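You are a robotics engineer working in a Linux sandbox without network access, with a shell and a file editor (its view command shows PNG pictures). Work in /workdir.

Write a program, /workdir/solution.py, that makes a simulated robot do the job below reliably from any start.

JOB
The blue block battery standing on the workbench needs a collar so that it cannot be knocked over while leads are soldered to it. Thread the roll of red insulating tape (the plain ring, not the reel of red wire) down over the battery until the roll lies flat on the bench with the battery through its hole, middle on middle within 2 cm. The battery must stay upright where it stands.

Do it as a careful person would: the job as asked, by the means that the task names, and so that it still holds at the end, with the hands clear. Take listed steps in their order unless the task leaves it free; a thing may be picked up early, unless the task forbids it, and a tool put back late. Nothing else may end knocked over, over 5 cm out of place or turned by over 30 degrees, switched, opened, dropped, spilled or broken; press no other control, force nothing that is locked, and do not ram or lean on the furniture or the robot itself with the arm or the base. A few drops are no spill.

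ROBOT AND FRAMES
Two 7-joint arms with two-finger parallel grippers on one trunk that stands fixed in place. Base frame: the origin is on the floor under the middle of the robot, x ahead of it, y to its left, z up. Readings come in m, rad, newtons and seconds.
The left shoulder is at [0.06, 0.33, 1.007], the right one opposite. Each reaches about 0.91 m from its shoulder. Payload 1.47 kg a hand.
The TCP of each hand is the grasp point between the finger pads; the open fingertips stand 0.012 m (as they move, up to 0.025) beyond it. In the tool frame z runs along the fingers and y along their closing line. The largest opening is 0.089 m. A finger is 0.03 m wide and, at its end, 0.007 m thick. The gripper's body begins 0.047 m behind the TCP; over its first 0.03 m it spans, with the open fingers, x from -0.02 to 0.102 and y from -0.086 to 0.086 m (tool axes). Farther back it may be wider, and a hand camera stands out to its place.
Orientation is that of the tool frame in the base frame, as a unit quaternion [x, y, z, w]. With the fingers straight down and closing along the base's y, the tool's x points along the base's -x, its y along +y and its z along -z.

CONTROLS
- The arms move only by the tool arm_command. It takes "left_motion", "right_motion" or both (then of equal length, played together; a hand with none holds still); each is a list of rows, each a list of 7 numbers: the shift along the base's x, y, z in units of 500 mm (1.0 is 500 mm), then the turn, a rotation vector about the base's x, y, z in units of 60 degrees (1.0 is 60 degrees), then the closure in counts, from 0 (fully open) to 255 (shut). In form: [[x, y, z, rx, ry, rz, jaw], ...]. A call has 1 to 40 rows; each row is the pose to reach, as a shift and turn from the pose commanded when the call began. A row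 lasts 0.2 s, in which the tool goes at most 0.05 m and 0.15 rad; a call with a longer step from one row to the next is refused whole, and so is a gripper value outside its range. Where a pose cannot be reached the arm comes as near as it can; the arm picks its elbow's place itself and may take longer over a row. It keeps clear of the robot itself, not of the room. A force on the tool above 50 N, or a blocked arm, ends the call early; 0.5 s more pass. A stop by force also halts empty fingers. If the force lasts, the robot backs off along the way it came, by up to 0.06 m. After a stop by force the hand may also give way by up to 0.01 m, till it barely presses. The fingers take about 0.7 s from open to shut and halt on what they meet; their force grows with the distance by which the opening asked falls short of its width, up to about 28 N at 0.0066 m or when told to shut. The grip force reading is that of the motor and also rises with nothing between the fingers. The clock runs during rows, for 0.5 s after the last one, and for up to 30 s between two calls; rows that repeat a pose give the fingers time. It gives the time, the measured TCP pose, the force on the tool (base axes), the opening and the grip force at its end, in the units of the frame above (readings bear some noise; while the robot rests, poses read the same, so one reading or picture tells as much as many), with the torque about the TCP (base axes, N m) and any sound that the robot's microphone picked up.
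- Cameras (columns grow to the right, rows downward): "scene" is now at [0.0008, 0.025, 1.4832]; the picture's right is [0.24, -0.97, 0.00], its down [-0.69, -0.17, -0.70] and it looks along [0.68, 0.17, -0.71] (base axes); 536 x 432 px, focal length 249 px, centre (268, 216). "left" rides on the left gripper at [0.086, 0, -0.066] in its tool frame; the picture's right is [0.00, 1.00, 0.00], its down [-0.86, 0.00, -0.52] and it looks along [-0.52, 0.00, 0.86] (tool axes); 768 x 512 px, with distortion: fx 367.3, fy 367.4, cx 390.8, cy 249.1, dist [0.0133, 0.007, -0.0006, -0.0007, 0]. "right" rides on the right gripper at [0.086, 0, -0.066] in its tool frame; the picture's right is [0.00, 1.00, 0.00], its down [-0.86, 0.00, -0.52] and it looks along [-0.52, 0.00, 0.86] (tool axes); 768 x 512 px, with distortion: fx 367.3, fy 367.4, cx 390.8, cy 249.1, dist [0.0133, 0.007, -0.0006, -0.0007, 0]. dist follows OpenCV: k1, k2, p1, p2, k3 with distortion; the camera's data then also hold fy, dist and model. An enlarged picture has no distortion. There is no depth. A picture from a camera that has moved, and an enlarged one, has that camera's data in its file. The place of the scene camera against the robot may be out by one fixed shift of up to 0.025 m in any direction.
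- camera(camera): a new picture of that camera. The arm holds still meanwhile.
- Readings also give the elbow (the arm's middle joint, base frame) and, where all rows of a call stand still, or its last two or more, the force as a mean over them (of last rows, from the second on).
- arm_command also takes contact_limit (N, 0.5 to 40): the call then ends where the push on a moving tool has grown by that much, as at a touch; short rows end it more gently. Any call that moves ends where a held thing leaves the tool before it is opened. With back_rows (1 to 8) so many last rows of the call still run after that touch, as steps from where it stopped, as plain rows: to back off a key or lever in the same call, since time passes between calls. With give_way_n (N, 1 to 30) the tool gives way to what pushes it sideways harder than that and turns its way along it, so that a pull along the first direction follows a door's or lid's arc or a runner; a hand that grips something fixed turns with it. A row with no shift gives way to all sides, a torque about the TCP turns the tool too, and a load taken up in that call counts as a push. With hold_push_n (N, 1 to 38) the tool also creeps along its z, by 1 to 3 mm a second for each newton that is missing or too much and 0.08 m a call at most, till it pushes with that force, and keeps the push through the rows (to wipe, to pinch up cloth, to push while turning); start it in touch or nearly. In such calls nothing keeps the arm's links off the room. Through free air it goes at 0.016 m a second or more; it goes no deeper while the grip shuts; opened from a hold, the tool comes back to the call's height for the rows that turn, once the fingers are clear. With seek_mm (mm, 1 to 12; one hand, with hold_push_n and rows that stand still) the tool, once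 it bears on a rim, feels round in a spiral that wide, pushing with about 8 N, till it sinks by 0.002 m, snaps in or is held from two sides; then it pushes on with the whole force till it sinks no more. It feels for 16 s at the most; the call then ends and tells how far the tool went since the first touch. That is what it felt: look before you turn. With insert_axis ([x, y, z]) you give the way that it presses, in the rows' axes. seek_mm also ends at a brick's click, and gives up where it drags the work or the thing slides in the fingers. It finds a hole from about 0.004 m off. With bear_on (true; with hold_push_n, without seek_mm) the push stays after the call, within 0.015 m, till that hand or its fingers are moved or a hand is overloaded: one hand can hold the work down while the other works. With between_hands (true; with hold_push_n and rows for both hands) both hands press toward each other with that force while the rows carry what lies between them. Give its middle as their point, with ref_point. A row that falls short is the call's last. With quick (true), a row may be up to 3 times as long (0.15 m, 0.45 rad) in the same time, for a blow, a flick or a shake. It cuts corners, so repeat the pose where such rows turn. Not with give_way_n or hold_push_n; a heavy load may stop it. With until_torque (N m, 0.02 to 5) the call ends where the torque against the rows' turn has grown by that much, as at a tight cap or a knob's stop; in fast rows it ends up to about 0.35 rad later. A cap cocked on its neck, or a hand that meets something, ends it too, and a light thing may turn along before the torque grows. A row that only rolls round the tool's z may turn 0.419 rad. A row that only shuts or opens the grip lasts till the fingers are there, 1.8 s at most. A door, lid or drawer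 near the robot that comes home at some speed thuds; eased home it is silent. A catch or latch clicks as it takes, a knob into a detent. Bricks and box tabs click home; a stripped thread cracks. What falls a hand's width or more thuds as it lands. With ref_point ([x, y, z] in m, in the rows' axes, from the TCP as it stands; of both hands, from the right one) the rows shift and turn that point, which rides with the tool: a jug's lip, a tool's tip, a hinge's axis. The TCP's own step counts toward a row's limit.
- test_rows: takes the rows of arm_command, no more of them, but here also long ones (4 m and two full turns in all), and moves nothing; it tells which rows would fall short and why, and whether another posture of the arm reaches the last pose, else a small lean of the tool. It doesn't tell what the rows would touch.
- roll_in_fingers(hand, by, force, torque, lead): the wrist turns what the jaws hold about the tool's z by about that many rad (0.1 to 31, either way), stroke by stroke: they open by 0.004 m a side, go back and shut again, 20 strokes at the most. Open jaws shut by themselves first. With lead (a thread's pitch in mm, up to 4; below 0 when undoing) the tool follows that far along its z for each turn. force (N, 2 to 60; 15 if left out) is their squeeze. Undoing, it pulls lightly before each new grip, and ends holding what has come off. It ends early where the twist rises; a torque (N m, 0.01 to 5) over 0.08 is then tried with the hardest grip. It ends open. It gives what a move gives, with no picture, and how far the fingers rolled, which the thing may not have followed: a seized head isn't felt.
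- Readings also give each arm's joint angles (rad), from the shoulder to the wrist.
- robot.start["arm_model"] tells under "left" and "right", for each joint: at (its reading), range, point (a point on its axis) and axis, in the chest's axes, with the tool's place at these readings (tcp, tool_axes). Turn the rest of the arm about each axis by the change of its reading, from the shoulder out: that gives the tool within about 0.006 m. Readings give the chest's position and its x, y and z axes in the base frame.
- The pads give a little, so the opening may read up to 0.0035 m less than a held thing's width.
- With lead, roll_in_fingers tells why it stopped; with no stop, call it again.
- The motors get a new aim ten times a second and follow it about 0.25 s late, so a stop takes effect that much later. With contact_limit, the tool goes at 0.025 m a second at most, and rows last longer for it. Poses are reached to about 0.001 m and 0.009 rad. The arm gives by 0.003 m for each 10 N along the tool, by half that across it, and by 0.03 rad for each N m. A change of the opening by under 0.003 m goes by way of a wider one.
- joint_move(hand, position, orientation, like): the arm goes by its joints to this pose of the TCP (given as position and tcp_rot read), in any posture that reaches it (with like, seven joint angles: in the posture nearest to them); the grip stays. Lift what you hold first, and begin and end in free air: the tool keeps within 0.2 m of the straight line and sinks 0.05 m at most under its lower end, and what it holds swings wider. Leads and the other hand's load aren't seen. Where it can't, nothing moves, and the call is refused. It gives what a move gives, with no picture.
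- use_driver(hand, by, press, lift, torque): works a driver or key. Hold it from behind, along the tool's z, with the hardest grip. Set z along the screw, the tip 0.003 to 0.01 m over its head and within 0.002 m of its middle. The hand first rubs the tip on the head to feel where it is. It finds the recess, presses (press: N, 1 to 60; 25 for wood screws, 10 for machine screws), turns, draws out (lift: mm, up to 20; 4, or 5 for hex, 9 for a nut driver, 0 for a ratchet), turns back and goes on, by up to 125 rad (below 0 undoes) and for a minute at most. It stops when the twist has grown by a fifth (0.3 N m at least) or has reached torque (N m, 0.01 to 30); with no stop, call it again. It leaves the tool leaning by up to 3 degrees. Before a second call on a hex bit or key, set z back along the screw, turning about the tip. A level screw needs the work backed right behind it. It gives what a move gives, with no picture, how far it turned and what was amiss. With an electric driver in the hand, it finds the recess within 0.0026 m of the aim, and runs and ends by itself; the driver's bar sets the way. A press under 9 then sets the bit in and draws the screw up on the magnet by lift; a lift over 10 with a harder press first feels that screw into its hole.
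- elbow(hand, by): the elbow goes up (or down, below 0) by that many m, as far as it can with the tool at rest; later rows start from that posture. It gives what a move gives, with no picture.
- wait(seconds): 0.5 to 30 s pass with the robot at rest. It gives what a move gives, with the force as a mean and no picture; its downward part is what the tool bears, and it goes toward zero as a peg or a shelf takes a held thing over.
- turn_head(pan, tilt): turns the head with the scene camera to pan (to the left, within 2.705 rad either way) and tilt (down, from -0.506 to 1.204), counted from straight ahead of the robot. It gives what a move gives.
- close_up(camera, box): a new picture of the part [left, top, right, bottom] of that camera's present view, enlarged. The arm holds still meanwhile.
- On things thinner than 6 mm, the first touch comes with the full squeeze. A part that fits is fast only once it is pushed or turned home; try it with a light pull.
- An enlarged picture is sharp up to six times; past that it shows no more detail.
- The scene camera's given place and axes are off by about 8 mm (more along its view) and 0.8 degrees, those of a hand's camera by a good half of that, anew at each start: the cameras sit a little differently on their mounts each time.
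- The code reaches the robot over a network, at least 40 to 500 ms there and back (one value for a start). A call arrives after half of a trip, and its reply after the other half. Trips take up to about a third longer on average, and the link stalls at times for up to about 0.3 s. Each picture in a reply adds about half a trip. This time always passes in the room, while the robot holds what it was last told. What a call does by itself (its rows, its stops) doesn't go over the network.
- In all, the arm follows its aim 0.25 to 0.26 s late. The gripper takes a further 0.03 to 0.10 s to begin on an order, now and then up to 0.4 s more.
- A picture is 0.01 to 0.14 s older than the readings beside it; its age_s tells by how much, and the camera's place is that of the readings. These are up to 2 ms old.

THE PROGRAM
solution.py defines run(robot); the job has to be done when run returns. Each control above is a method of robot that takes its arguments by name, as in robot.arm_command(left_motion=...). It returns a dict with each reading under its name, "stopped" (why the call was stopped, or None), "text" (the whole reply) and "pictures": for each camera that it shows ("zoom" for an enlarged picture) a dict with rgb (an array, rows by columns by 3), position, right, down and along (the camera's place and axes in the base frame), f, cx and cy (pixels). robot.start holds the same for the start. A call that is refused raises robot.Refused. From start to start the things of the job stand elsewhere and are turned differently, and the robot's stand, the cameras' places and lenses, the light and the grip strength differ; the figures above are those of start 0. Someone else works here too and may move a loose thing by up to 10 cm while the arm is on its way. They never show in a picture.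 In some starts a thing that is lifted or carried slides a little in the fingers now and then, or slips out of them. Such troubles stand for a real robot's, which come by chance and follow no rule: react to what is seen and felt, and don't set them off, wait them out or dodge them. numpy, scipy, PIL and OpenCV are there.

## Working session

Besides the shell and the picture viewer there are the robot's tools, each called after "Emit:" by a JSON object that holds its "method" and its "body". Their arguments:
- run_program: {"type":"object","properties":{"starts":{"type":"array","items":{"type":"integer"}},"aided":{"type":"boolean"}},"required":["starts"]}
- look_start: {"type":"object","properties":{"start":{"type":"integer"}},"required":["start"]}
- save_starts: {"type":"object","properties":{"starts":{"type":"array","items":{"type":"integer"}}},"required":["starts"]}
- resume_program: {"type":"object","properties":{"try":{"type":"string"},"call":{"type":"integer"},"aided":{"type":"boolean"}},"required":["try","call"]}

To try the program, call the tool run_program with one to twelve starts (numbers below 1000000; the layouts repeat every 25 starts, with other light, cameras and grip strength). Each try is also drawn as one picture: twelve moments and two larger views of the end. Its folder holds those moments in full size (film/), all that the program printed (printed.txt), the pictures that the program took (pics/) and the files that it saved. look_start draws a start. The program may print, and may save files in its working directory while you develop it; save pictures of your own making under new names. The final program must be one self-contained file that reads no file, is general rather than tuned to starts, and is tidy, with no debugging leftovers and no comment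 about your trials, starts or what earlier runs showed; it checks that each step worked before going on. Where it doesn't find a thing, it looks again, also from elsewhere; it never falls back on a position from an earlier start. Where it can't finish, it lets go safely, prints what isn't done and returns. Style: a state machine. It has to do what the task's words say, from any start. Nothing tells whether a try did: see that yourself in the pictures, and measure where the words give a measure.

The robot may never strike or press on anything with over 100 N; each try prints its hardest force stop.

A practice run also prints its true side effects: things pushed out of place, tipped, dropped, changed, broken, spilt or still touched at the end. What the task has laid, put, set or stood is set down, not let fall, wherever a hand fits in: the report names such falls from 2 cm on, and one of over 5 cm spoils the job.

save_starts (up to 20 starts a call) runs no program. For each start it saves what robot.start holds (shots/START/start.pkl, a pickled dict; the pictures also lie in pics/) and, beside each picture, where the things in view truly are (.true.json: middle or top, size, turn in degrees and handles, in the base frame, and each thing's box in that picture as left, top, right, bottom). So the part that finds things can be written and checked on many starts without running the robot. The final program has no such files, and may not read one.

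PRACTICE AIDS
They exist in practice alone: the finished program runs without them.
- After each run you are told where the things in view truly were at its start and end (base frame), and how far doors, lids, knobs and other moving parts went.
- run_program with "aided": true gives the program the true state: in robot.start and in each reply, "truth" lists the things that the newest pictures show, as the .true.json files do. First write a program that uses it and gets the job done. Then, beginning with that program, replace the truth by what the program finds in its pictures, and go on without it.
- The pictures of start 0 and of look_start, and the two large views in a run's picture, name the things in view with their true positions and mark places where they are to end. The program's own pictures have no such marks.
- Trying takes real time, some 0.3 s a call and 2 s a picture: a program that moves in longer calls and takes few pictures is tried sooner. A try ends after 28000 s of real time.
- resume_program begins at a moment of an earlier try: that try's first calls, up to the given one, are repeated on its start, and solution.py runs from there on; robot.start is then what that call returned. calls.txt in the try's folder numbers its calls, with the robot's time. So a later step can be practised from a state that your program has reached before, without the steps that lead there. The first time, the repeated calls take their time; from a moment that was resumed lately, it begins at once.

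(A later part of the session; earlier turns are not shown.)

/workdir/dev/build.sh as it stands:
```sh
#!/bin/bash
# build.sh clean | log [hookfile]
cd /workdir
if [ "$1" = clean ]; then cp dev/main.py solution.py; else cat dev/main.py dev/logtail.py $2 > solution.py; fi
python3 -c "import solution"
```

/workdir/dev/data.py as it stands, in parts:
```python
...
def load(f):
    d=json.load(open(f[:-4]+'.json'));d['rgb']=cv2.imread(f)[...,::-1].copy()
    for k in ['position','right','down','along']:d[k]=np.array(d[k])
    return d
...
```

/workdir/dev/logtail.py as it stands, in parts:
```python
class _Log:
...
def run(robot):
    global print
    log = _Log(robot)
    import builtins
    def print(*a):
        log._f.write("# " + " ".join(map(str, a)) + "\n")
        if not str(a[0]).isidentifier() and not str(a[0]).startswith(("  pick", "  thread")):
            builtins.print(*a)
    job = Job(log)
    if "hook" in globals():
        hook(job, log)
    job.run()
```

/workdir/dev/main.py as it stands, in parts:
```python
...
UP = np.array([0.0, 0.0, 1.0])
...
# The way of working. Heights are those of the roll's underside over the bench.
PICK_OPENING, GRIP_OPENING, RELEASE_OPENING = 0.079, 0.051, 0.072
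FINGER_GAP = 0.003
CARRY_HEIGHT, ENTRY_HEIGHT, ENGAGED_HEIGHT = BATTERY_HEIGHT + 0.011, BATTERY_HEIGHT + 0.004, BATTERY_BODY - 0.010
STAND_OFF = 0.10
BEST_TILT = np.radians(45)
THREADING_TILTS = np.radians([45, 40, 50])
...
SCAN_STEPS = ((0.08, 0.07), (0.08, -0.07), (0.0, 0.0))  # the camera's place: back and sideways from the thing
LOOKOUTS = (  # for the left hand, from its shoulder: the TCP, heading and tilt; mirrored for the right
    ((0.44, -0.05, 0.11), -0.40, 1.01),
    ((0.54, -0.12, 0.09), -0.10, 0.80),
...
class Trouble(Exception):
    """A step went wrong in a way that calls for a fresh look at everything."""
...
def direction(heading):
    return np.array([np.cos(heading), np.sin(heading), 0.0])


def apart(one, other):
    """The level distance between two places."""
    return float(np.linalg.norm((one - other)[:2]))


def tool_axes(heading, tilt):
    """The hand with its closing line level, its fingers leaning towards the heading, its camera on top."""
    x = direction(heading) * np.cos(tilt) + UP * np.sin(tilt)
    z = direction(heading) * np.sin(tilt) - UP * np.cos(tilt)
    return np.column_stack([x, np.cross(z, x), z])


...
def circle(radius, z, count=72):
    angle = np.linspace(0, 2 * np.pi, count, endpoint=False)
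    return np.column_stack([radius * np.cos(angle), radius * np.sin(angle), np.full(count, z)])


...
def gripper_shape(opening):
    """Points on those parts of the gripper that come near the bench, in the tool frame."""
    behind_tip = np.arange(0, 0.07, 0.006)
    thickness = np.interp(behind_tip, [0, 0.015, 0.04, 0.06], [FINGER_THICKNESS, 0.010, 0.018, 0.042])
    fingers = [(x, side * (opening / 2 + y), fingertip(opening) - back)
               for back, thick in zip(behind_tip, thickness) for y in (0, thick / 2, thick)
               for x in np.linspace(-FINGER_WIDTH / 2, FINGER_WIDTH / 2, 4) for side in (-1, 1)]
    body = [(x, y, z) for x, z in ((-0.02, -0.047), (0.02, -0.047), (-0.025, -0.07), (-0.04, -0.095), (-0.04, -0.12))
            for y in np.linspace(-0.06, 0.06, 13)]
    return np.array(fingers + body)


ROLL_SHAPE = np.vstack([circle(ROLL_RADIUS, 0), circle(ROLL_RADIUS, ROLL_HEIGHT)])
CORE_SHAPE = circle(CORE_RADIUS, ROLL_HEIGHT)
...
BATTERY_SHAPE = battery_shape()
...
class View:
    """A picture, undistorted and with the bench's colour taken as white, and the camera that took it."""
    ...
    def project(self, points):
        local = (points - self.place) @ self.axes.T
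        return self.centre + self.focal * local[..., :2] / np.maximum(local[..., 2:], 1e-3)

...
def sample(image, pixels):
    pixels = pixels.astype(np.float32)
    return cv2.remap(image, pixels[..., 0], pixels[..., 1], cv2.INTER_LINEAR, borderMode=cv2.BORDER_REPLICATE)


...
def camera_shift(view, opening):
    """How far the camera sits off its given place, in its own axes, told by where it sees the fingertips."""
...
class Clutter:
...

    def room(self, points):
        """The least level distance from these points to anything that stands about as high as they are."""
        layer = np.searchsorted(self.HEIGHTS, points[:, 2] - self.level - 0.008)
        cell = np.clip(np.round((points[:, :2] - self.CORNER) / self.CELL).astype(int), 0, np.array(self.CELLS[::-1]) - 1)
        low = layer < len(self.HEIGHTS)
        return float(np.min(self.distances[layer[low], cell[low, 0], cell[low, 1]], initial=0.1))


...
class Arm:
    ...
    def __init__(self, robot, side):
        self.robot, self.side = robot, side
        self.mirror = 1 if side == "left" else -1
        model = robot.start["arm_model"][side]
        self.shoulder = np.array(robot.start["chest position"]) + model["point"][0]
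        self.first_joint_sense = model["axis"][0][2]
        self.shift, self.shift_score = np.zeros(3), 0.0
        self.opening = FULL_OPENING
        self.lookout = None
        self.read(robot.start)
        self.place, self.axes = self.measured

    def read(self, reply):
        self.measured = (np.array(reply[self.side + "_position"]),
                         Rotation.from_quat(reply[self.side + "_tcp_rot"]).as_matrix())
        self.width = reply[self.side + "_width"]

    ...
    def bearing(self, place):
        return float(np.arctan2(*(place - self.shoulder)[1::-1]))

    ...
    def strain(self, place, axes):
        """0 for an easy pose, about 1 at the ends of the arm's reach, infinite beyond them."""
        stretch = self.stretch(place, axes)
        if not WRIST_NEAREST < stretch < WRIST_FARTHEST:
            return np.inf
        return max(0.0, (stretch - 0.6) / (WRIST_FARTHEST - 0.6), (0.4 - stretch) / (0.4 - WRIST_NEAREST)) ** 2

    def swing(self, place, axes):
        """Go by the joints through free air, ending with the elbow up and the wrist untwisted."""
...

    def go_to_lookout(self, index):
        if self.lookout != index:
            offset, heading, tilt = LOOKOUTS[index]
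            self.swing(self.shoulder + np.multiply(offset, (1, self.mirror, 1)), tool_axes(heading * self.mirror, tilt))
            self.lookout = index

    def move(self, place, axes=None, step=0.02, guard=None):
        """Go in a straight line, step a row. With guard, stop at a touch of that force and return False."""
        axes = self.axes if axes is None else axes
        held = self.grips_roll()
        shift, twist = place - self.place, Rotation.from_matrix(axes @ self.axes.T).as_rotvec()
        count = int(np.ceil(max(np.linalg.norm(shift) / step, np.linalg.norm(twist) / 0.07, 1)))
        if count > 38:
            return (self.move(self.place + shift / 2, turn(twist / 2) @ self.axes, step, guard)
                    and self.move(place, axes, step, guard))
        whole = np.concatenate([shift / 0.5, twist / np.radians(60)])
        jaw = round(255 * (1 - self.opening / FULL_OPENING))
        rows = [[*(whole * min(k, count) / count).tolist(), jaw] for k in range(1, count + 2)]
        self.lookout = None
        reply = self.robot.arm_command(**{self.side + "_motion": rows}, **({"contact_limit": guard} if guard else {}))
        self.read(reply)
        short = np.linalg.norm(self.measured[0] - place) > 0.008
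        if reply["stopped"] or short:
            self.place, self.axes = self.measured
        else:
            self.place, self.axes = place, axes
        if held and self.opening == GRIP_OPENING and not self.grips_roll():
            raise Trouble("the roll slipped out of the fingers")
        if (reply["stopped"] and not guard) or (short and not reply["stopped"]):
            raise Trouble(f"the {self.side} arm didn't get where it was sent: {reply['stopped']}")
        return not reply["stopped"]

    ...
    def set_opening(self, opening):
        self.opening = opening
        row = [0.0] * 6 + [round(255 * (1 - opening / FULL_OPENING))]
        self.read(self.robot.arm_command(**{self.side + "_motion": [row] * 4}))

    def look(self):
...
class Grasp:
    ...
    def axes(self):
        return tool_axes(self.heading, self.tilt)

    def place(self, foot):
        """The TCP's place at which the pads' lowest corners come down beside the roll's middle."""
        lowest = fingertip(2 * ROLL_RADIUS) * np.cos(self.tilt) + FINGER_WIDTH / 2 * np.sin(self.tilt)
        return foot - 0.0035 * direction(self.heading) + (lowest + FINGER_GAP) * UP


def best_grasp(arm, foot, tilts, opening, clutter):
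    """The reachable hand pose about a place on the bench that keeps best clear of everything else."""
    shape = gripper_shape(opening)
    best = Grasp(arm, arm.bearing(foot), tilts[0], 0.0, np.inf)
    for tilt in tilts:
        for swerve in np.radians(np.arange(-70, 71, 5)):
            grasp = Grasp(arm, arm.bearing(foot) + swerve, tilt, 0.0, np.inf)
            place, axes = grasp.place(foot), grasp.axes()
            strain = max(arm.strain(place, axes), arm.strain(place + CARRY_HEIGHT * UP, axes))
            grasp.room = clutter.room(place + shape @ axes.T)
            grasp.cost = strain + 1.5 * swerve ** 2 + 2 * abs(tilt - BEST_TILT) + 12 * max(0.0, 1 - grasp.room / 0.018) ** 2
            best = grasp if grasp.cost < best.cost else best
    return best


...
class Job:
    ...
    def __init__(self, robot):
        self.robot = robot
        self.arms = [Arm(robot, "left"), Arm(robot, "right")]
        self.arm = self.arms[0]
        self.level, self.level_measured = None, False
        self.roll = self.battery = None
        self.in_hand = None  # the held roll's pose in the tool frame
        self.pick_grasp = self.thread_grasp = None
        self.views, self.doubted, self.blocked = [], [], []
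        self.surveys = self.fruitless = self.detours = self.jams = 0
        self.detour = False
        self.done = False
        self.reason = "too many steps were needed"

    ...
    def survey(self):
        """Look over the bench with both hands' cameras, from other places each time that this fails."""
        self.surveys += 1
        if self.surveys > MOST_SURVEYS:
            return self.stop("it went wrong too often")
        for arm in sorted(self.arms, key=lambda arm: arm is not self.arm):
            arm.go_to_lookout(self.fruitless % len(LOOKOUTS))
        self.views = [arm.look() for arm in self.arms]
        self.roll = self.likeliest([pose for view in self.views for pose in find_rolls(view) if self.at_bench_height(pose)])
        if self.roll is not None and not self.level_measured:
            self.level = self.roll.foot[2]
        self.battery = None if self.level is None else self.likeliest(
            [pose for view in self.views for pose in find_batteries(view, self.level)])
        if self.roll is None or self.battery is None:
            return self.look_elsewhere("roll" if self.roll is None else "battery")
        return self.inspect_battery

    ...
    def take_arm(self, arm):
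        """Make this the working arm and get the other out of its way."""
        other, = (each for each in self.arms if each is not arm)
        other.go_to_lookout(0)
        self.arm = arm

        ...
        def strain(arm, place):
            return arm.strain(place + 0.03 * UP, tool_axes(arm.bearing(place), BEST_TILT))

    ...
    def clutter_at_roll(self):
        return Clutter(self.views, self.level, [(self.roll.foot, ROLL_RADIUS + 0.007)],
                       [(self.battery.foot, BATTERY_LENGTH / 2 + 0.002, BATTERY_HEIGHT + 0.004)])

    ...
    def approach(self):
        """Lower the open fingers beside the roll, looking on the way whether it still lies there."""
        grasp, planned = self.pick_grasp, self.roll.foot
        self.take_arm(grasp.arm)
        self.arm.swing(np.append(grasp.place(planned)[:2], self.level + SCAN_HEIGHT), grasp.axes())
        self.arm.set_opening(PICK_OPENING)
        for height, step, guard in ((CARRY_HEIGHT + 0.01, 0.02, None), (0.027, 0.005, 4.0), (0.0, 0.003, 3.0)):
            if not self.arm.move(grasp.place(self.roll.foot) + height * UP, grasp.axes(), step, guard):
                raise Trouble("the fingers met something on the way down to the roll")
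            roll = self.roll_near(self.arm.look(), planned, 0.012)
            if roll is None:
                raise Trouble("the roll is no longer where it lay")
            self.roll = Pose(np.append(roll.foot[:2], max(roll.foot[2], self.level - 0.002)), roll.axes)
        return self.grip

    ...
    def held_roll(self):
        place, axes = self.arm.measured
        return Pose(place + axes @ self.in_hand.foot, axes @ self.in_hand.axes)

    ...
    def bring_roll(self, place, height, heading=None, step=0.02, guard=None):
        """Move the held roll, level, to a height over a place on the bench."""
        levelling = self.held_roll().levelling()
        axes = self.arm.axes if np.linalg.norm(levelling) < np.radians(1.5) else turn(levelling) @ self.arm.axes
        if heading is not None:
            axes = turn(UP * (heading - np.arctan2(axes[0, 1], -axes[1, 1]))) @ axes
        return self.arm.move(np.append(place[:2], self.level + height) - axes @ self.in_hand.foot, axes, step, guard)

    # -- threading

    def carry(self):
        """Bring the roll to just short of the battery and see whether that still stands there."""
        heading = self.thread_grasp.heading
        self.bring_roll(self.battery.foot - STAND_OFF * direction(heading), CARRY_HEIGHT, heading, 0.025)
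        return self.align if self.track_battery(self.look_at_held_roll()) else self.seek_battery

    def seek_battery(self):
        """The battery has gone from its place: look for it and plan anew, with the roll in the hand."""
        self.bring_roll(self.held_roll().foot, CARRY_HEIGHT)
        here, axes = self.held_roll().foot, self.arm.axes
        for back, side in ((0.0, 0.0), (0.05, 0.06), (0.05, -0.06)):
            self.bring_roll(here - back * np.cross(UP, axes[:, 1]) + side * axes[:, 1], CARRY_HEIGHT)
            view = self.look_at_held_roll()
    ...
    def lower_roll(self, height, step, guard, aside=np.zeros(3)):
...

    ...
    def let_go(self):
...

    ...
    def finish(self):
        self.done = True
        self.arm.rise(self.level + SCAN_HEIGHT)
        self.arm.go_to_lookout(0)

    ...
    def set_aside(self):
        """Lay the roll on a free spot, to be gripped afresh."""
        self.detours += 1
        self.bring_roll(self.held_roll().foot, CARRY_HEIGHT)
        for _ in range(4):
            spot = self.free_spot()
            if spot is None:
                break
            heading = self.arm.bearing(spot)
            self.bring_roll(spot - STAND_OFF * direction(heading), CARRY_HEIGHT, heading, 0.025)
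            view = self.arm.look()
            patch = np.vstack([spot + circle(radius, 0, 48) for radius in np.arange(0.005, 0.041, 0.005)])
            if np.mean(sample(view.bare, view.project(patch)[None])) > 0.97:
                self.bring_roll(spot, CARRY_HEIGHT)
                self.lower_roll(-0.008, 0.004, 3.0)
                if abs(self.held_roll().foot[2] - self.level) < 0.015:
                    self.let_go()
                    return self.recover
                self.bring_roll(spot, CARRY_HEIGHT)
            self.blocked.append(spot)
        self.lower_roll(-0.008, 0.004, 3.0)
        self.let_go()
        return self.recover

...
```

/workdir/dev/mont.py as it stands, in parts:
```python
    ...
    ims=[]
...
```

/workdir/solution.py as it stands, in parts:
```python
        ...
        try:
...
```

Emit:
{"method": "resume_program", "body": {"try": "008_start32", "call": 46}}

```text
start 32: the program ran to its end; ended at 68 s after 10 calls; force stops 0; side effects: none; picture: runs/011_start32/film.png
truly, at the start (base frame, m): insulating tape middle [0.824, -0.026, 0.809], turned -154.0 degrees; white workbench top top [1.16, -0.226, 0.8], turned -45.0 degrees; block battery middle [0.675, 0.06, 0.824], turned 0.0 degrees; black spare board middle [0.559, 0.142, 0.804], turned -71.0 degrees; stub aerial middle [0.717, 0.198, 0.804], turned 59.0 degrees; usb extender middle [0.728, 0.235, 0.804], turned 28.0 degrees; touch lead micro plug middle [0.674, 0.393, 0.807], turned 32.0 degrees; touch display middle [0.608, 0.456, 0.808], turned 32.0 degrees; large video plug middle [0.695, 0.395, 0.806], turned 32.0 degrees; touch lead middle [0.68, 0.449, 0.805]
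truly, at the end (base frame, m): insulating tape middle [0.765, 0.009, 0.809], turned -160.0 degrees; white workbench top top [1.16, -0.226, 0.8], turned -45.0 degrees; block battery middle [0.674, 0.06, 0.824], turned 0.0 degrees; stub aerial middle [0.717, 0.198, 0.804], turned 59.0 degrees; black spare board middle [0.559, 0.142, 0.804], turned -71.0 degrees; usb extender middle [0.728, 0.235, 0.804], turned 28.0 degrees; blue memory stick middle [0.85, 0.174, 0.804], turned 105.0 degrees; soldering station switch middle [0.916, -0.019, 0.827], turned to -10.0 degrees (shut -10.0, open 10.0); heat dial middle [0.94, -0.049, 0.83], turned to -125.0 degrees (shut -125.0, open 125.0); soldering station middle [0.99, 0.0, 0.846], turned -45.0 degrees; soldering iron cord middle [0.901, -0.153, 0.808]; touch lead micro plug middle [0.674, 0.393, 0.807], turned 32.0 degrees; large video plug middle [0.695, 0.395, 0.806], turned 32.0 degrees; computer mains adapter middle [1.046, 0.241, 0.849], turned -45.0 degrees; soldering iron middle [1.05, -0.13, 0.838], turned 135.0 degrees; iron stand middle [1.058, -0.123, 0.827], turned -45.0 degrees
truly, parts that move: soldering station switch turns from -10 (shut) to 10 (open) degrees: -10 at the start, -10 to -10 on the way, -10 at the end; heat dial turns from -125 (shut) to 125 (open) degrees: -125 at the start, -125 to -125 on the way, -125 at the end; bottom left small parts cabinet drawer slides from 0 (shut) to 125 (open) mm: 0 at the start, 0 to 0 on the way, 0 at the end
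left [0.6997, 0.0501, 1.0002] [0.903, -0.192, 0.376, 0.079] None
it found no way there; nothing moved
left [0.7004, 0.0497, 1.0003] [-0.501, 0.776, -0.321, 0.208] None
left [0.7001, 0.05, 0.9997] [0.761, -0.524, 0.376, -0.069] None
left [0.6999, 0.0502, 1.0002] [0.908, 0.17, 0.314, 0.218] None
```

```bash
cd /workdir && F=($(ls runs/011_start32/pics/*.png | tail -4)); echo ${F[@]}; python3 dev/mont.py 2 0.9 ${F[@]}
```

```text
runs/011_start32/pics/062_right.png runs/011_start32/pics/064_right.png runs/011_start32/pics/067_right.png runs/011_start32/pics/069_right.png
```

View /tmp/m.png

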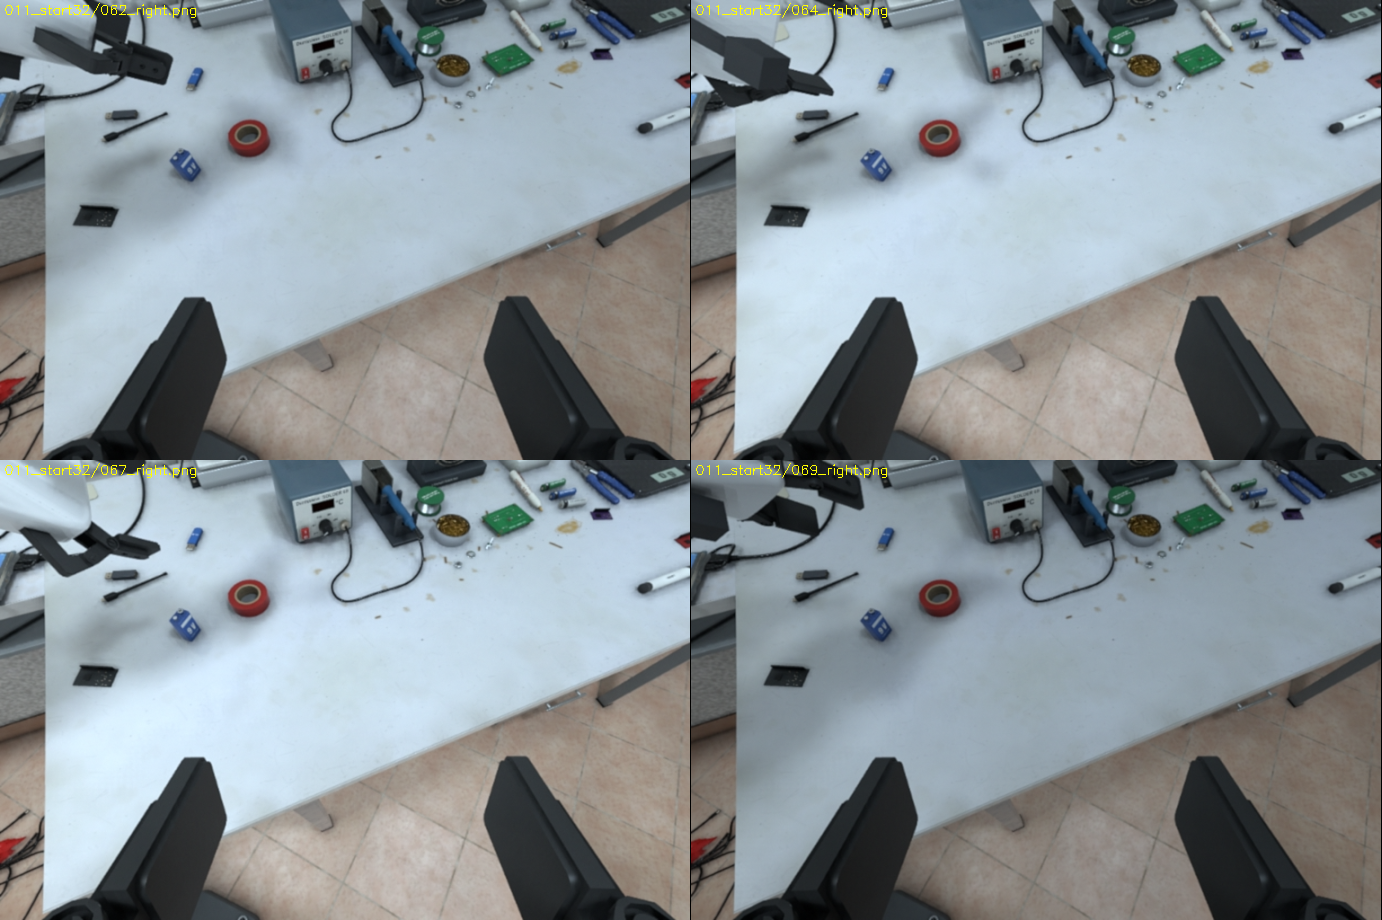

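```bash
cd /workdir && cat > dev/t8.py <<'EOF'
import sys;sys.path.insert(0,'/workdir/dev')
from main import *;from data import *
from scipy.optimize import least_squares
P='/workdir/runs/010_start32/pics/'
sh=camera_shift(View(load(P+'063_right.png')),0.0888);print(sh)
tcp=np.array([0.7617, 0.0109, 0.8287]);A=Rotation.from_quat([0.904, -0.197, 0.37, 0.081]).as_matrix()
vs=[];ims=[]
for f in ['061_zoom','064_zoom']:
    p=load(P+f+'.png');v=View(p);full=View(load(P+('060_right' if f[2]=='1' else '063_right')+'.png'))
    v.place+=sh[0]@full.axes;vs.append(v);ims.append(p['rgb'][...,::-1].copy());print(p['rgb'].shape)
obs=[(0,(1005,250),(0,1,0)),(0,(1044,204),(1,1,0)),(0,(925,178),(0,1,1)),(0,(920,153),(0,-1,1)),(1,(992,738),(0,1,0)),(1,(1035,691),(1,1,0)),(1,(910,663),(0,1,1)),(1,(952,616),(1,1,1))]
side=np.sign((vs[0].place-tcp)@A[:,1])
def res(q):
    r=[]
    for k,px,(i,s,j) in obs:
        px=(np.array(px)-(691,460*k))/0.9
        r+=list(vs[k].project(tcp+A@np.array([q[i],side*s*q[4],q[2+j]]))-px)
    return r
o=least_squares(res,[-0.06,-0.04,-0.08,-0.12,0.02],x_scale=0.01);print(o.x,np.round(o.fun,1))
for v,im in zip(vs,ims):
    for p in v.project(tcp+gripper_shape(0.079)@A.T): cv2.circle(im,tuple(np.round(p).astype(int)),2,(0,255,0),-1)
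    for p in v.project(np.array([0.674,0.06,0.8])+BATTERY_SHAPE): cv2.circle(im,tuple(np.round(p).astype(int)),1,(0,255,255),-1)
cv2.imwrite('/tmp/m.png',np.hstack(ims))
EOF
python3 dev/t8.py
```

```text
(array([-0.00125519, -0.00129667,  0.00206756]), 0.4427083333333333)
(512, 768, 3)
(512, 768, 3)
[-0.05572288 -0.0341784  -0.08219532 -0.11771518  0.01309061] [-1.3 -1.5 -0.2 -2.  -3.1  1.1  0.5 -1.2  0.8  0.4 -0.8  4.2  2.4  0.6
  1.3 -1.6]
```

View /tmp/m.png

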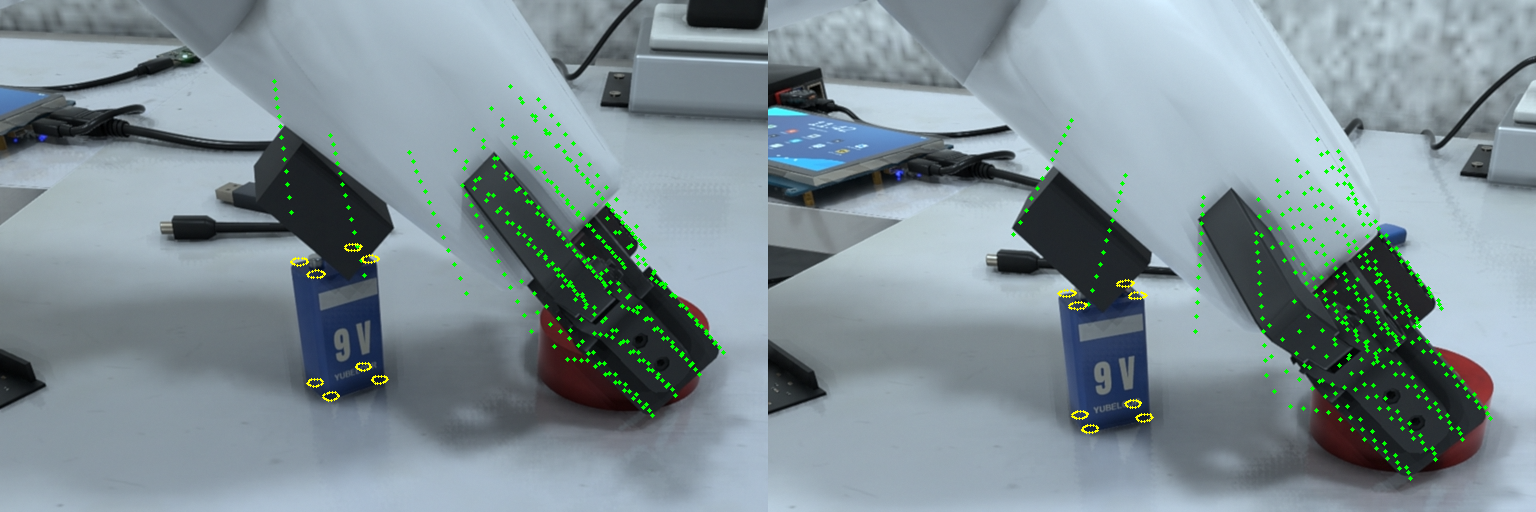

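```bash
cd /workdir && python3 - <<'EOF'
s=open('dev/main.py').read()
def rep(a,b,n=1):
    global s
    assert s.count(a)==n,(a,s.count(a))
    s=s.replace(a,b)
rep('''            for y in np.linspace(-0.06, 0.06, 13)]
    return np.array(fingers + body)
''','''            for y in np.linspace(-0.06, 0.06, 13)]
    box_below = [(-0.058, y, z) for y in np.linspace(-0.02, 0.02, 5) for z in np.linspace(-0.12, -0.08, 5)]
    camera_mount = [(x, y, -0.047) for x in np.linspace(0.04, 0.102, 5) for y in np.linspace(-0.03, 0.03, 5)]
    return np.array(fingers + body + box_below + camera_mount)
''')
rep('''LOOKOUTS = (  # for the left hand, from its shoulder: the TCP, heading and tilt; mirrored for the right
''','''# Poses of the left hand: the TCP from its shoulder, heading and tilt. They are mirrored for the right hand.
REST = ((0.38, 0.10, 0.14), 0.15, 0.90)
LOOKOUTS = (
''')
rep('''    def go_to_lookout(self, index):
        if self.lookout != index:
            offset, heading, tilt = LOOKOUTS[index]
            self.swing(self.shoulder + np.multiply(offset, (1, self.mirror, 1)), tool_axes(heading * self.mirror, tilt))
            self.lookout = index
''','''    def go_to(self, post):
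        """Swing to the rest pose or to a lookout."""
        if self.post != post:
            offset, heading, tilt = post
            self.swing(self.shoulder + np.multiply(offset, (1, self.mirror, 1)), tool_axes(heading * self.mirror, tilt))
            self.post = post
''')
s=s.replace("self.lookout = None","self.post = None")
rep("arm.go_to_lookout(self.fruitless % len(LOOKOUTS))","arm.go_to(LOOKOUTS[self.fruitless % len(LOOKOUTS)])")
rep("other.go_to_lookout(0)","other.go_to(REST)")
rep("self.arm.go_to_lookout(0)","self.arm.go_to(REST)")
# clutter helpers
rep('''    def room(self, points):
        """The least level distance from these points to anything that stands about as high as they are."""
        layer = np.searchsorted(self.HEIGHTS, points[:, 2] - self.level - 0.008)
        cell = np.clip(np.round((points[:, :2] - self.CORNER) / self.CELL).astype(int), 0, np.array(self.CELLS[::-1]) - 1)
        low = layer < len(self.HEIGHTS)
        return float(np.min(self.distances[layer[low], cell[low, 0], cell[low, 1]], initial=0.1))
''','''    def cells(self, points):
        cells = np.round((points[..., :2] - self.CORNER) / self.CELL).astype(int)
        return tuple(np.clip(cells, 0, np.array(self.CELLS[::-1]) - 1).T)

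    def room(self, points):
        """The level distance from each point to the nearest thing that stands about as high as it is."""
        layer = np.searchsorted(self.HEIGHTS, points[:, 2] - self.level - 0.008)
        return np.where(layer < len(self.HEIGHTS), self.distances[(layer % len(self.HEIGHTS), *self.cells(points))], np.inf)
''')
rep("grasp.room = clutter.room(place + shape @ axes.T)","grasp.room = clutter.room(place + shape @ axes.T).min()")
# route
rep('''    # -- threading

    def carry(self):
        """Bring the roll to just short of the battery and see whether that still stands there."""
        heading = self.thread_grasp.heading
        self.bring_roll(self.battery.foot - STAND_OFF * direction(heading), CARRY_HEIGHT, heading, 0.025)
''','''    def carry_roll(self, goal, heading):
        """Take the held roll across the bench, by a bend if that keeps it clear of the battery and of tall things."""
        clutter, start = self.clutter_at_roll(), self.held_roll().foot
        start, goal = (np.append(place[:2], self.level + CARRY_HEIGHT) for place in (start, goal))
        across = np.cross(UP, goal - start) / max(apart(start, goal), 1e-6)

        def cost(bend):
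            path = np.vstack([np.linspace(start, bend, 20), np.linspace(bend, goal, 20)])
            crowding = np.mean(np.maximum(0.0, CARRY_ROOM - clutter.room(path)))
            over_bench = clutter.bare_radius[clutter.cells(bend)] > 0.02
            reached = np.isfinite(self.arm.strain(bend + 0.03 * UP, tool_axes(heading, self.pick_grasp.tilt)))
            return (apart(start, bend) + apart(bend, goal)) * (1 + 200 * crowding) + 0.2 * (not over_bench) + (not reached)

        bend = min(((start + goal) / 2 + offset * across for offset in np.linspace(-0.12, 0.12, 9)), key=cost)
        if apart(bend, (start + goal) / 2) > 0.01:
            self.bring_roll(bend, CARRY_HEIGHT, heading, 0.025)
        self.bring_roll(goal, CARRY_HEIGHT, heading, 0.025)

    # -- threading

    def carry(self):
        """Bring the roll to just short of the battery and see whether that still stands there."""
        heading = self.thread_grasp.heading
        self.carry_roll(self.battery.foot - STAND_OFF * direction(heading), heading)
''')
rep("STAND_OFF = 0.10\n","STAND_OFF, CARRY_ROOM = 0.10, 0.065\n")
rep('''            heading = self.arm.bearing(spot)
            self.bring_roll(spot - STAND_OFF * direction(heading), CARRY_HEIGHT, heading, 0.025)
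            view = self.arm.look()
            patch = np.vstack([spot + circle(radius, 0, 48) for radius in np.arange(0.005, 0.041, 0.005)])
            if np.mean(sample(view.bare, view.project(patch)[None])) > 0.97:
                self.bring_roll(spot, CARRY_HEIGHT)
                self.lower_roll(-0.008, 0.004, 3.0)
                if abs(self.held_roll().foot[2] - self.level) < 0.015:
                    self.let_go()
                    return self.recover
                self.bring_roll(spot, CARRY_HEIGHT)
            self.blocked.append(spot)
''','''            self.carry_roll(spot, self.arm.bearing(spot))
            self.lower_roll(-0.008, 0.004, 3.0)
            if self.held_roll().foot[2] - self.level < 0.015:
                self.let_go()
                return self.recover
            self.bring_roll(spot, CARRY_HEIGHT)
            self.blocked.append(spot)
''')
# touches raise the grasp
rep('''            if not self.arm.move(grasp.place(self.roll.foot) + height * UP, grasp.axes(), step, guard):
                raise Trouble''','''            if not self.arm.move(grasp.place(self.roll.foot) + (height + self.extra_gap) * UP, grasp.axes(), step, guard):
                self.extra_gap = min(self.extra_gap + 0.002, 0.006)
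                raise Trouble''')
rep('''        self.detour = False
''','''        self.extra_gap = 0.0  # the fingers stay this much higher once they have met something
        self.detour = False
''')
open('dev/main.py','w').write(s)

t=open('dev/logtail.py').read()
t=t.replace('''    if "hook" in globals():''','''    look0 = job.look_at_held_roll
    def look1():
        v = look0()
        h = job.in_hand
        log._f.write(f"#   in hand {np.round(h.foot*1000,1).tolist()} lean {np.degrees(np.arccos(-h.axes[2,2])):.1f} side {np.degrees(h.axes[1,2]):.1f}\\n")
        return v
    job.look_at_held_roll = look1
    if "hook" in globals():''')
t+='''    log._f.write(f"# shifts {[(np.round(a.shift*1000,1).tolist(), round(a.shift_score,2)) for a in job.arms]} level {job.level}\\n")
    log._f.close()
'''
open('dev/logtail.py','w').write(t)
EOF
dev/build.sh log
```

```text
(no output)
```

Emit:
{"method": "run_program", "body": {"starts": [9,29,32,37]}}

```text
start 9: the program ran to its end; ended at 64 s after 52 calls; force stops 0; side effects: none; picture: runs/012_start9/film.png
truly, at the start (base frame, m): insulating tape middle [0.811, 0.048, 0.809], turned -38.0 degrees; white workbench top top [1.16, -0.155, 0.8], turned -45.0 degrees; block battery middle [0.727, 0.026, 0.824], turned 0.0 degrees; black spare board middle [0.559, 0.212, 0.804], turned -71.0 degrees
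truly, at the end (base frame, m): insulating tape middle [0.728, 0.027, 0.809], turned -47.0 degrees; white workbench top top [1.16, -0.155, 0.8], turned -45.0 degrees; block battery middle [0.728, 0.026, 0.824], turned 0.0 degrees; touch display middle [0.608, 0.526, 0.808], turned 32.0 degrees; gps usb plug middle [0.459, 0.659, 0.804], turned 154.0 degrees; black spare board middle [0.559, 0.212, 0.804], turned -71.0 degrees; large video plug middle [0.695, 0.466, 0.806], turned 32.0 degrees; black mini computer middle [0.586, 0.687, 0.814], turned 47.0 degrees
truly, parts that move: soldering station switch turns from -10 (shut) to 10 (open) degrees: -10 at the start, -10 to -10 on the way, -10 at the end; heat dial turns from -125 (shut) to 125 (open) degrees: -125 at the start, -125 to -125 on the way, -125 at the end
  0.3 mm off
  0.4 mm off
  middles 0.7 mm apart, the roll 0.1 mm over the bench
Done: the roll of tape lies flat on the bench round the upright battery.

start 29: the program ran to its end; ended at 148 s after 110 calls; force stops 0; side effects: none; picture: runs/012_start29/film.png
truly, at the start (base frame, m): insulating tape middle [0.839, -0.229, 0.809], turned -137.0 degrees; white workbench top top [1.124, -0.12, 0.8], turned -45.0 degrees; block battery middle [0.837, 0.077, 0.824], turned 0.0 degrees; black spare board middle [0.523, 0.248, 0.804], turned -71.0 degrees; stub aerial middle [0.682, 0.304, 0.804], turned 59.0 degrees; usb extender middle [0.692, 0.342, 0.804], turned 28.0 degrees
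truly, at the end (base frame, m): insulating tape middle [0.838, 0.076, 0.809], turned -86.0 degrees; white workbench top top [1.124, -0.12, 0.8], turned -45.0 degrees; block battery middle [0.837, 0.077, 0.824], turned 0.0 degrees; touch display middle [0.572, 0.562, 0.808], turned 32.0 degrees; black spare board middle [0.523, 0.248, 0.804], turned -71.0 degrees; large video plug middle [0.66, 0.501, 0.806], turned 32.0 degrees; cable label middle [0.487, 0.665, 0.807], turned 26.0 degrees; stub aerial middle [0.682, 0.304, 0.804], turned 59.0 degrees; usb card reader middle [0.581, 0.671, 0.819], turned 47.0 degrees; gps usb plug middle [0.423, 0.694, 0.804], turned 154.0 degrees; usb extender middle [0.692, 0.342, 0.804], turned 28.0 degrees; drive lead middle [0.659, 0.617, 0.803]
truly, parts that move: soldering station switch turns from -10 (shut) to 10 (open) degrees: -10 at the start, -10 to -10 on the way, -10 at the end; heat dial turns from -125 (shut) to 125 (open) degrees: -125 at the start, -125 to -125 on the way, -125 at the end; bottom left small parts cabinet drawer slides from 0 (shut) to 125 (open) mm: 0 at the start, 0 to 0 on the way, 0 at the end
  trouble: the roll slipped out of the fingers
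  trouble: the roll slipped out of the fingers
  0.8 mm off
  middles 1.1 mm apart, the roll -1.6 mm over the bench
Done: the roll of tape lies flat on the bench round the upright battery.

start 32: the program ran to its end; ended at 94 s after 71 calls; force stops 0; side effects: none; picture: runs/012_start32/film.png
truly, at the start (base frame, m): insulating tape middle [0.824, -0.026, 0.809], turned -154.0 degrees; white workbench top top [1.16, -0.226, 0.8], turned -45.0 degrees; block battery middle [0.675, 0.06, 0.824], turned 0.0 degrees; black spare board middle [0.559, 0.142, 0.804], turned -71.0 degrees; stub aerial middle [0.717, 0.198, 0.804], turned 59.0 degrees; usb extender middle [0.728, 0.235, 0.804], turned 28.0 degrees; touch lead micro plug middle [0.674, 0.393, 0.807], turned 32.0 degrees; touch display middle [0.608, 0.456, 0.808], turned 32.0 degrees; large video plug middle [0.695, 0.395, 0.806], turned 32.0 degrees; touch lead middle [0.68, 0.449, 0.805]
truly, at the end (base frame, m): insulating tape middle [0.676, 0.061, 0.809], turned -145.0 degrees; white workbench top top [1.16, -0.226, 0.8], turned -45.0 degrees; block battery middle [0.675, 0.06, 0.824], turned 0.0 degrees; cable label middle [0.522, 0.559, 0.807], turned 26.0 degrees; touch display middle [0.608, 0.456, 0.808], turned 32.0 degrees; gps usb plug middle [0.459, 0.588, 0.804], turned 154.0 degrees; usb card reader middle [0.617, 0.565, 0.819], turned 47.0 degrees; black mini computer middle [0.586, 0.617, 0.814], turned 47.0 degrees; touch lead middle [0.68, 0.449, 0.805]; tied gps cable middle [0.444, 0.68, 0.808], turned -35.0 degrees; gps lead middle [0.402, 0.677, 0.803]; large video plug middle [0.695, 0.395, 0.806], turned 32.0 degrees; drive lead middle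 [0.695, 0.511, 0.803]; blue terminal board middle [0.491, 0.699, 0.806], turned 42.0 degrees
truly, parts that move: soldering station switch turns from -10 (shut) to 10 (open) degrees: -10 at the start, -10 to -10 on the way, -10 at the end; heat dial turns from -125 (shut) to 125 (open) degrees: -125 at the start, -125 to -125 on the way, -125 at the end
  trouble: the roll is no longer where it lay
  0.9 mm off
  middles 1.5 mm apart, the roll 0.1 mm over the bench
Done: the roll of tape lies flat on the bench round the upright battery.

start 37: the program ran to its end; ended at 85 s after 67 calls; force stops 0; side effects: none; picture: runs/012_start37/film.png
truly, at the start (base frame, m): insulating tape middle [0.801, -0.273, 0.809], turned -147.0 degrees; white workbench top top [1.16, -0.155, 0.8], turned -45.0 degrees; block battery middle [0.689, 0.13, 0.824], turned 0.0 degrees; black spare board middle [0.559, 0.212, 0.804], turned -71.0 degrees; stub aerial middle [0.717, 0.269, 0.804], turned 59.0 degrees; usb extender middle [0.728, 0.306, 0.804], turned 28.0 degrees
truly, at the end (base frame, m): insulating tape middle [0.689, 0.131, 0.809], turned -121.0 degrees; white workbench top top [1.16, -0.155, 0.8], turned -45.0 degrees; block battery middle [0.689, 0.13, 0.824], turned 0.0 degrees; touch display middle [0.608, 0.526, 0.808], turned 32.0 degrees; cable label middle [0.522, 0.63, 0.807], turned 26.0 degrees; touch lead micro plug middle [0.674, 0.464, 0.807], turned 32.0 degrees; small video plug middle [0.544, 0.658, 0.811], turned -43.0 degrees; computer power plug middle [0.533, 0.668, 0.811], turned -43.0 degrees; black spare board middle [0.559, 0.212, 0.804], turned -71.0 degrees; usb card reader middle [0.617, 0.636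, 0.819], turned 47.0 degrees; large video plug middle [0.695, 0.466, 0.806], turned 32.0 degrees; touch lead middle [0.68, 0.519, 0.805]; touch lead usb plug middle [0.618, 0.635, 0.81], turned 47.0 degrees; black mini computer middle [0.586, 0.687, 0.814], turned 47.0 degrees
truly, parts that move: soldering station switch turns from -10 (shut) to 10 (open) degrees: -10 at the start, -10 to -10 on the way, -10 at the end; heat dial turns from -125 (shut) to 125 (open) degrees: -125 at the start, -125 to -125 on the way, -125 at the end
  trouble: the roll is no longer where it lay
  0.4 mm off
  middles 0.7 mm apart, the roll 0.1 mm over the bench
Done: the roll of tape lies flat on the bench round the upright battery.
```

```bash
cd /workdir && sed -n '/# plan/,$p' runs/012_start9/log.txt | sed 's/ q=\[[^]]*\]//; s/arm_command/ac/' | cut -c1-190; echo; grep -E "^#  |shifts|slip|left the" runs/012_start29/log.txt | cut -c1-250; grep -hE "in hand|shifts|pick" runs/012_start3[27]/log.txt
```

```text
# plan
#   pick: right hand, heading 42, tilt 40 degrees, 16 mm of room
#   thread: right hand, heading 28, tilt 40 degrees, 87 mm of room
# approach
18 joint_move left t=19.7 rows=0 lim=None p=[0.4402, 0.43, 1.147] F=[1.2, 0.3, 0.8] w=0.0888 g=0.0 stop=None
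19 joint_move right t=22.6 rows=0 lim=None p=[0.8093, 0.045, 0.9589] F=[-0.4, 0.1, 0.3] w=0.0887 g=0.0 stop=None
20 ac right t=24.2 rows=4 lim=None p=[0.8094, 0.0447, 0.9592] F=[0.3, -0.4, 0.0] w=0.0788 g=0.1 stop=None
21 ac right t=25.7 rows=5 lim=None p=[0.8089, 0.0437, 0.8974] F=[0.1, 0.1, 0.3] w=0.0788 g=0.0 stop=None
22 camera right
23 ac right t=28.4 rows=10 lim=4.0 p=[0.8089, 0.0457, 0.8548] F=[0.3, 0.4, 0.6] w=0.0788 g=0.1 stop=None
24 camera right
25 ac right t=31.1 rows=10 lim=3.0 p=[0.8089, 0.0466, 0.8285] F=[-0.4, -0.4, 0.0] w=0.0788 g=0.2 stop=None
26 camera right
# grip
27 ac right t=33.1 rows=4 lim=None p=[0.8089, 0.0466, 0.8287] F=[0.6, 0.2, 0.9] w=0.061 g=25.0 stop=None
28 ac right t=34.4 rows=4 lim=None p=[0.809, 0.0454, 0.887] F=[-0.6, 0.2, 0.4] w=0.061 g=25.0 stop=None
29 camera right
#   in hand [-16.4, 0.2, 24.1] lean 40.8 side 0.4
# carry
30 ac right t=37.0 rows=8 lim=None p=[0.7659, -0.0997, 0.8885] F=[-0.6, 0.1, -0.7] w=0.061 g=25.0 stop=None
31 ac right t=39.1 rows=8 lim=None p=[0.6358, -0.0234, 0.8891] F=[-1.0, 1.2, -0.1] w=0.061 g=24.4 stop=None
32 camera right
#   in hand [-16.9, 0.1, 24.4] lean 40.7 side 0.3
# align
33 ac right t=41.5 rows=8 lim=None p=[0.7247, 0.0251, 0.8886] F=[1.1, -0.1, 0.0] w=0.061 g=24.9 stop=None
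34 camera right
#   in hand [-16.3, -0.1, 24.2] lean 40.7 side 0.3
35 ac right t=43.0 rows=4 lim=2.5 p=[0.7257, 0.0251, 0.8803] F=[-0.8, -0.4, -0.1] w=0.061 g=25.2 stop=None
36 camera right
#   in hand [-16.7, -0.3, 23.9] lean 40.7 side 0.3
#   0.3 mm off
# thread
37 ac right t=44.9 rows=10 lim=2.0 p=[0.7265, 0.0256, 0.8746] F=[0.5, 0.0, -0.9] w=0.0598 g=23.3 stop=stopped in row 5 (right hand): the force on the tool changed by as much as was asked; th
# back_off
38 ac right t=46.2 rows=4 lim=None p=[0.7259, 0.0252, 0.8881] F=[0.0, -0.1, -0.3] w=0.0598 g=23.1 stop=None
# align
39 ac right t=47.2 rows=2 lim=None p=[0.7245, 0.0247, 0.8884] F=[0.8, -0.1, -0.2] w=0.0598 g=23.5 stop=None
40 camera right
#   in hand [-16.7, 0.1, 25.5] lean 38.5 side 0.4
41 ac right t=48.6 rows=3 lim=2.5 p=[0.7243, 0.0246, 0.8811] F=[-0.4, -0.2, 0.0] w=0.0598 g=23.2 stop=None
42 camera right
#   in hand [-16.2, 0.0, 25.6] lean 38.5 side 0.4
43 ac right t=49.7 rows=2 lim=2.5 p=[0.7253, 0.025, 0.881] F=[0.2, -0.2, 0.5] w=0.0598 g=22.9 stop=None
44 camera right
#   in hand [-16.4, 0.0, 25.5] lean 38.5 side 0.4
#   0.4 mm off
# thread
45 ac right t=52.5 rows=10 lim=2.0 p=[0.7249, 0.0248, 0.8647] F=[0.3, 0.3, 0.1] w=0.0598 g=22.8 stop=None
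46 camera right
#   in hand [-16.3, -0.2, 25.4] lean 38.7 side 0.6
47 ac right t=56.1 rows=15 lim=2.5 p=[0.7257, 0.0257, 0.8296] F=[0.4, 0.1, 0.1] w=0.0598 g=22.8 stop=stopped in row 15 (right hand): the force on the tool changed by as much as was asked; th
# release
48 ac right t=57.7 rows=4 lim=None p=[0.7257, 0.0257, 0.8296] F=[-0.1, 0.3, -0.9] w=0.0719 g=0.0 stop=None
49 ac right t=59.7 rows=7 lim=None p=[0.7259, 0.0257, 0.8981] F=[0.6, -1.9, 0.8] w=0.0719 g=0.0 stop=None
50 camera right
#   middles 0.7 mm apart, the roll 0.1 mm over the bench
# finish
51 ac right t=61.4 rows=5 lim=None p=[0.7254, 0.0253, 0.9599] F=[0.0, -0.1, -0.1] w=0.0719 g=0.1 stop=None
52 joint_move right t=63.8 rows=0 lim=None p=[0.44, -0.4298, 1.1475] F=[-0.2, -0.8, 0.1] w=0.0719 g=0.1 stop=None
# Done: the roll of tape lies flat on the bench round the upright battery.
# shifts [([4.8, -4.5, -4.9], 0.38), ([2.1, -3.3, 7.9], 0.38)] level 0.7991400042125327

#   pick: right hand, heading 7, tilt 50 degrees, 60 mm of room
#   thread: right hand, heading 28, tilt 50 degrees, 19 mm of room
#   in hand [-19.5, -0.1, 20.5] lean 50.1 side -0.1
30 arm_command right t=40.5 rows=12 lim=None p=[0.7853, -0.0842, 0.8887] F=[-0.5, 1.4, -0.3] w=0.0507 g=0.1 q=[0.316, 0.747, 0.007, 1.646, -0.03, -0.127, 0.017] stop=stopped in row 8 (right hand): the held thing left the tool; the commanded pose is n
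#   trouble: the roll slipped out of the fingers
#   pick: right hand, heading 11, tilt 50 degrees, 66 mm of room
#   thread: right hand, heading 28, tilt 50 degrees, 18 mm of room
#   in hand [-19.4, 0.3, 21.0] lean 50.1 side -0.3
#   trouble: the roll slipped out of the fingers
#   pick: left hand, heading -24, tilt 45 degrees, 52 mm of room
#   thread: left hand, heading -3, tilt 45 degrees, 19 mm of room
#   in hand [-16.6, -0.7, 22.3] lean 44.7 side -0.2
#   in hand [-16.6, -0.1, 22.4] lean 44.9 side -0.2
#   in hand [-16.5, -0.1, 22.3] lean 45.0 side -0.2
#   in hand [-16.6, -0.0, 22.6] lean 45.1 side -0.2
#   in hand [-16.7, -0.2, 22.5] lean 45.1 side -0.3
#   0.8 mm off
#   in hand [-16.6, -0.0, 22.6] lean 45.3 side -0.5
#   middles 1.1 mm apart, the roll -1.6 mm over the bench
# shifts [([-0.3, -3.8, -5.6], 0.45), ([1.4, 1.6, 3.8], 0.46)] level 0.8001972377120077
#   pick: right hand, heading 22, tilt 45 degrees, 27 mm of room
#   pick: right hand, heading 24, tilt 40 degrees, 15 mm of room
#   in hand [-15.9, -0.1, 23.4] lean 41.0 side -0.2
#   in hand [-16.2, 0.8, 23.6] lean 40.9 side -0.1
#   in hand [-15.9, 0.3, 23.7] lean 40.9 side -0.1
#   in hand [-15.9, 0.2, 23.4] lean 41.0 side -0.0
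#   in hand [-16.0, -0.0, 23.4] lean 41.0 side -0.0
#   in hand [-15.8, 0.0, 23.5] lean 41.1 side 0.0
# shifts [([-4.1, -1.2, 0.2], 0.45), ([-1.3, -1.3, 2.1], 0.43)] level 0.7995319394870468
#   pick: right hand, heading 4, tilt 45 degrees, 75 mm of room
#   pick: right hand, heading 10, tilt 45 degrees, 92 mm of room
#   in hand [-16.9, -0.1, 22.2] lean 45.1 side -0.2
#   in hand [-16.9, -0.3, 22.6] lean 45.1 side -0.1
#   in hand [-17.1, -0.3, 22.5] lean 45.1 side -0.2
#   in hand [-17.1, -0.2, 22.6] lean 45.2 side -0.1
#   in hand [-17.3, -0.4, 22.6] lean 45.5 side -0.2
# shifts [([2.4, 3.3, 7.4], 0.45), ([-1.7, -0.6, -2.7], 0.39)] level 0.7998060193444932
```

```bash
cd /workdir && sed -i 's/PICK_OPENING, GRIP_OPENING, RELEASE_OPENING = 0.079, 0.051, 0.072/PICK_OPENING, GRIP_OPENING, RELEASE_OPENING = 0.079, 0.044, 0.072/' dev/main.py && cat > dev/hook_drop.py <<'EOF'


def hook(job, log):
    seed = int(np.asarray(log.start["pictures"]["scene"]["rgb"], np.int64).sum())
    backs = BACKS
    back = backs[seed % len(backs)]
    state = {"done": False}
    align0 = job.align
    def align():
        if not state["done"]:
            state["done"] = True
            print(f"  DROP at {back}")
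            job.bring_roll(job.battery.foot - back * direction(job.thread_grasp.heading), CARRY_HEIGHT, step=0.015)
            job.arm.set_opening(0.07)
            job.arm.set_opening(GRIP_OPENING)
            raise Trouble("test drop")
        return align0()
    job.align = align
BACKS = [0.0, 0.004, 0.01, 0.02, 0.03, 0.04, 0.048]
EOF
dev/build.sh log dev/hook_drop.py
```

```text
(no output)
```

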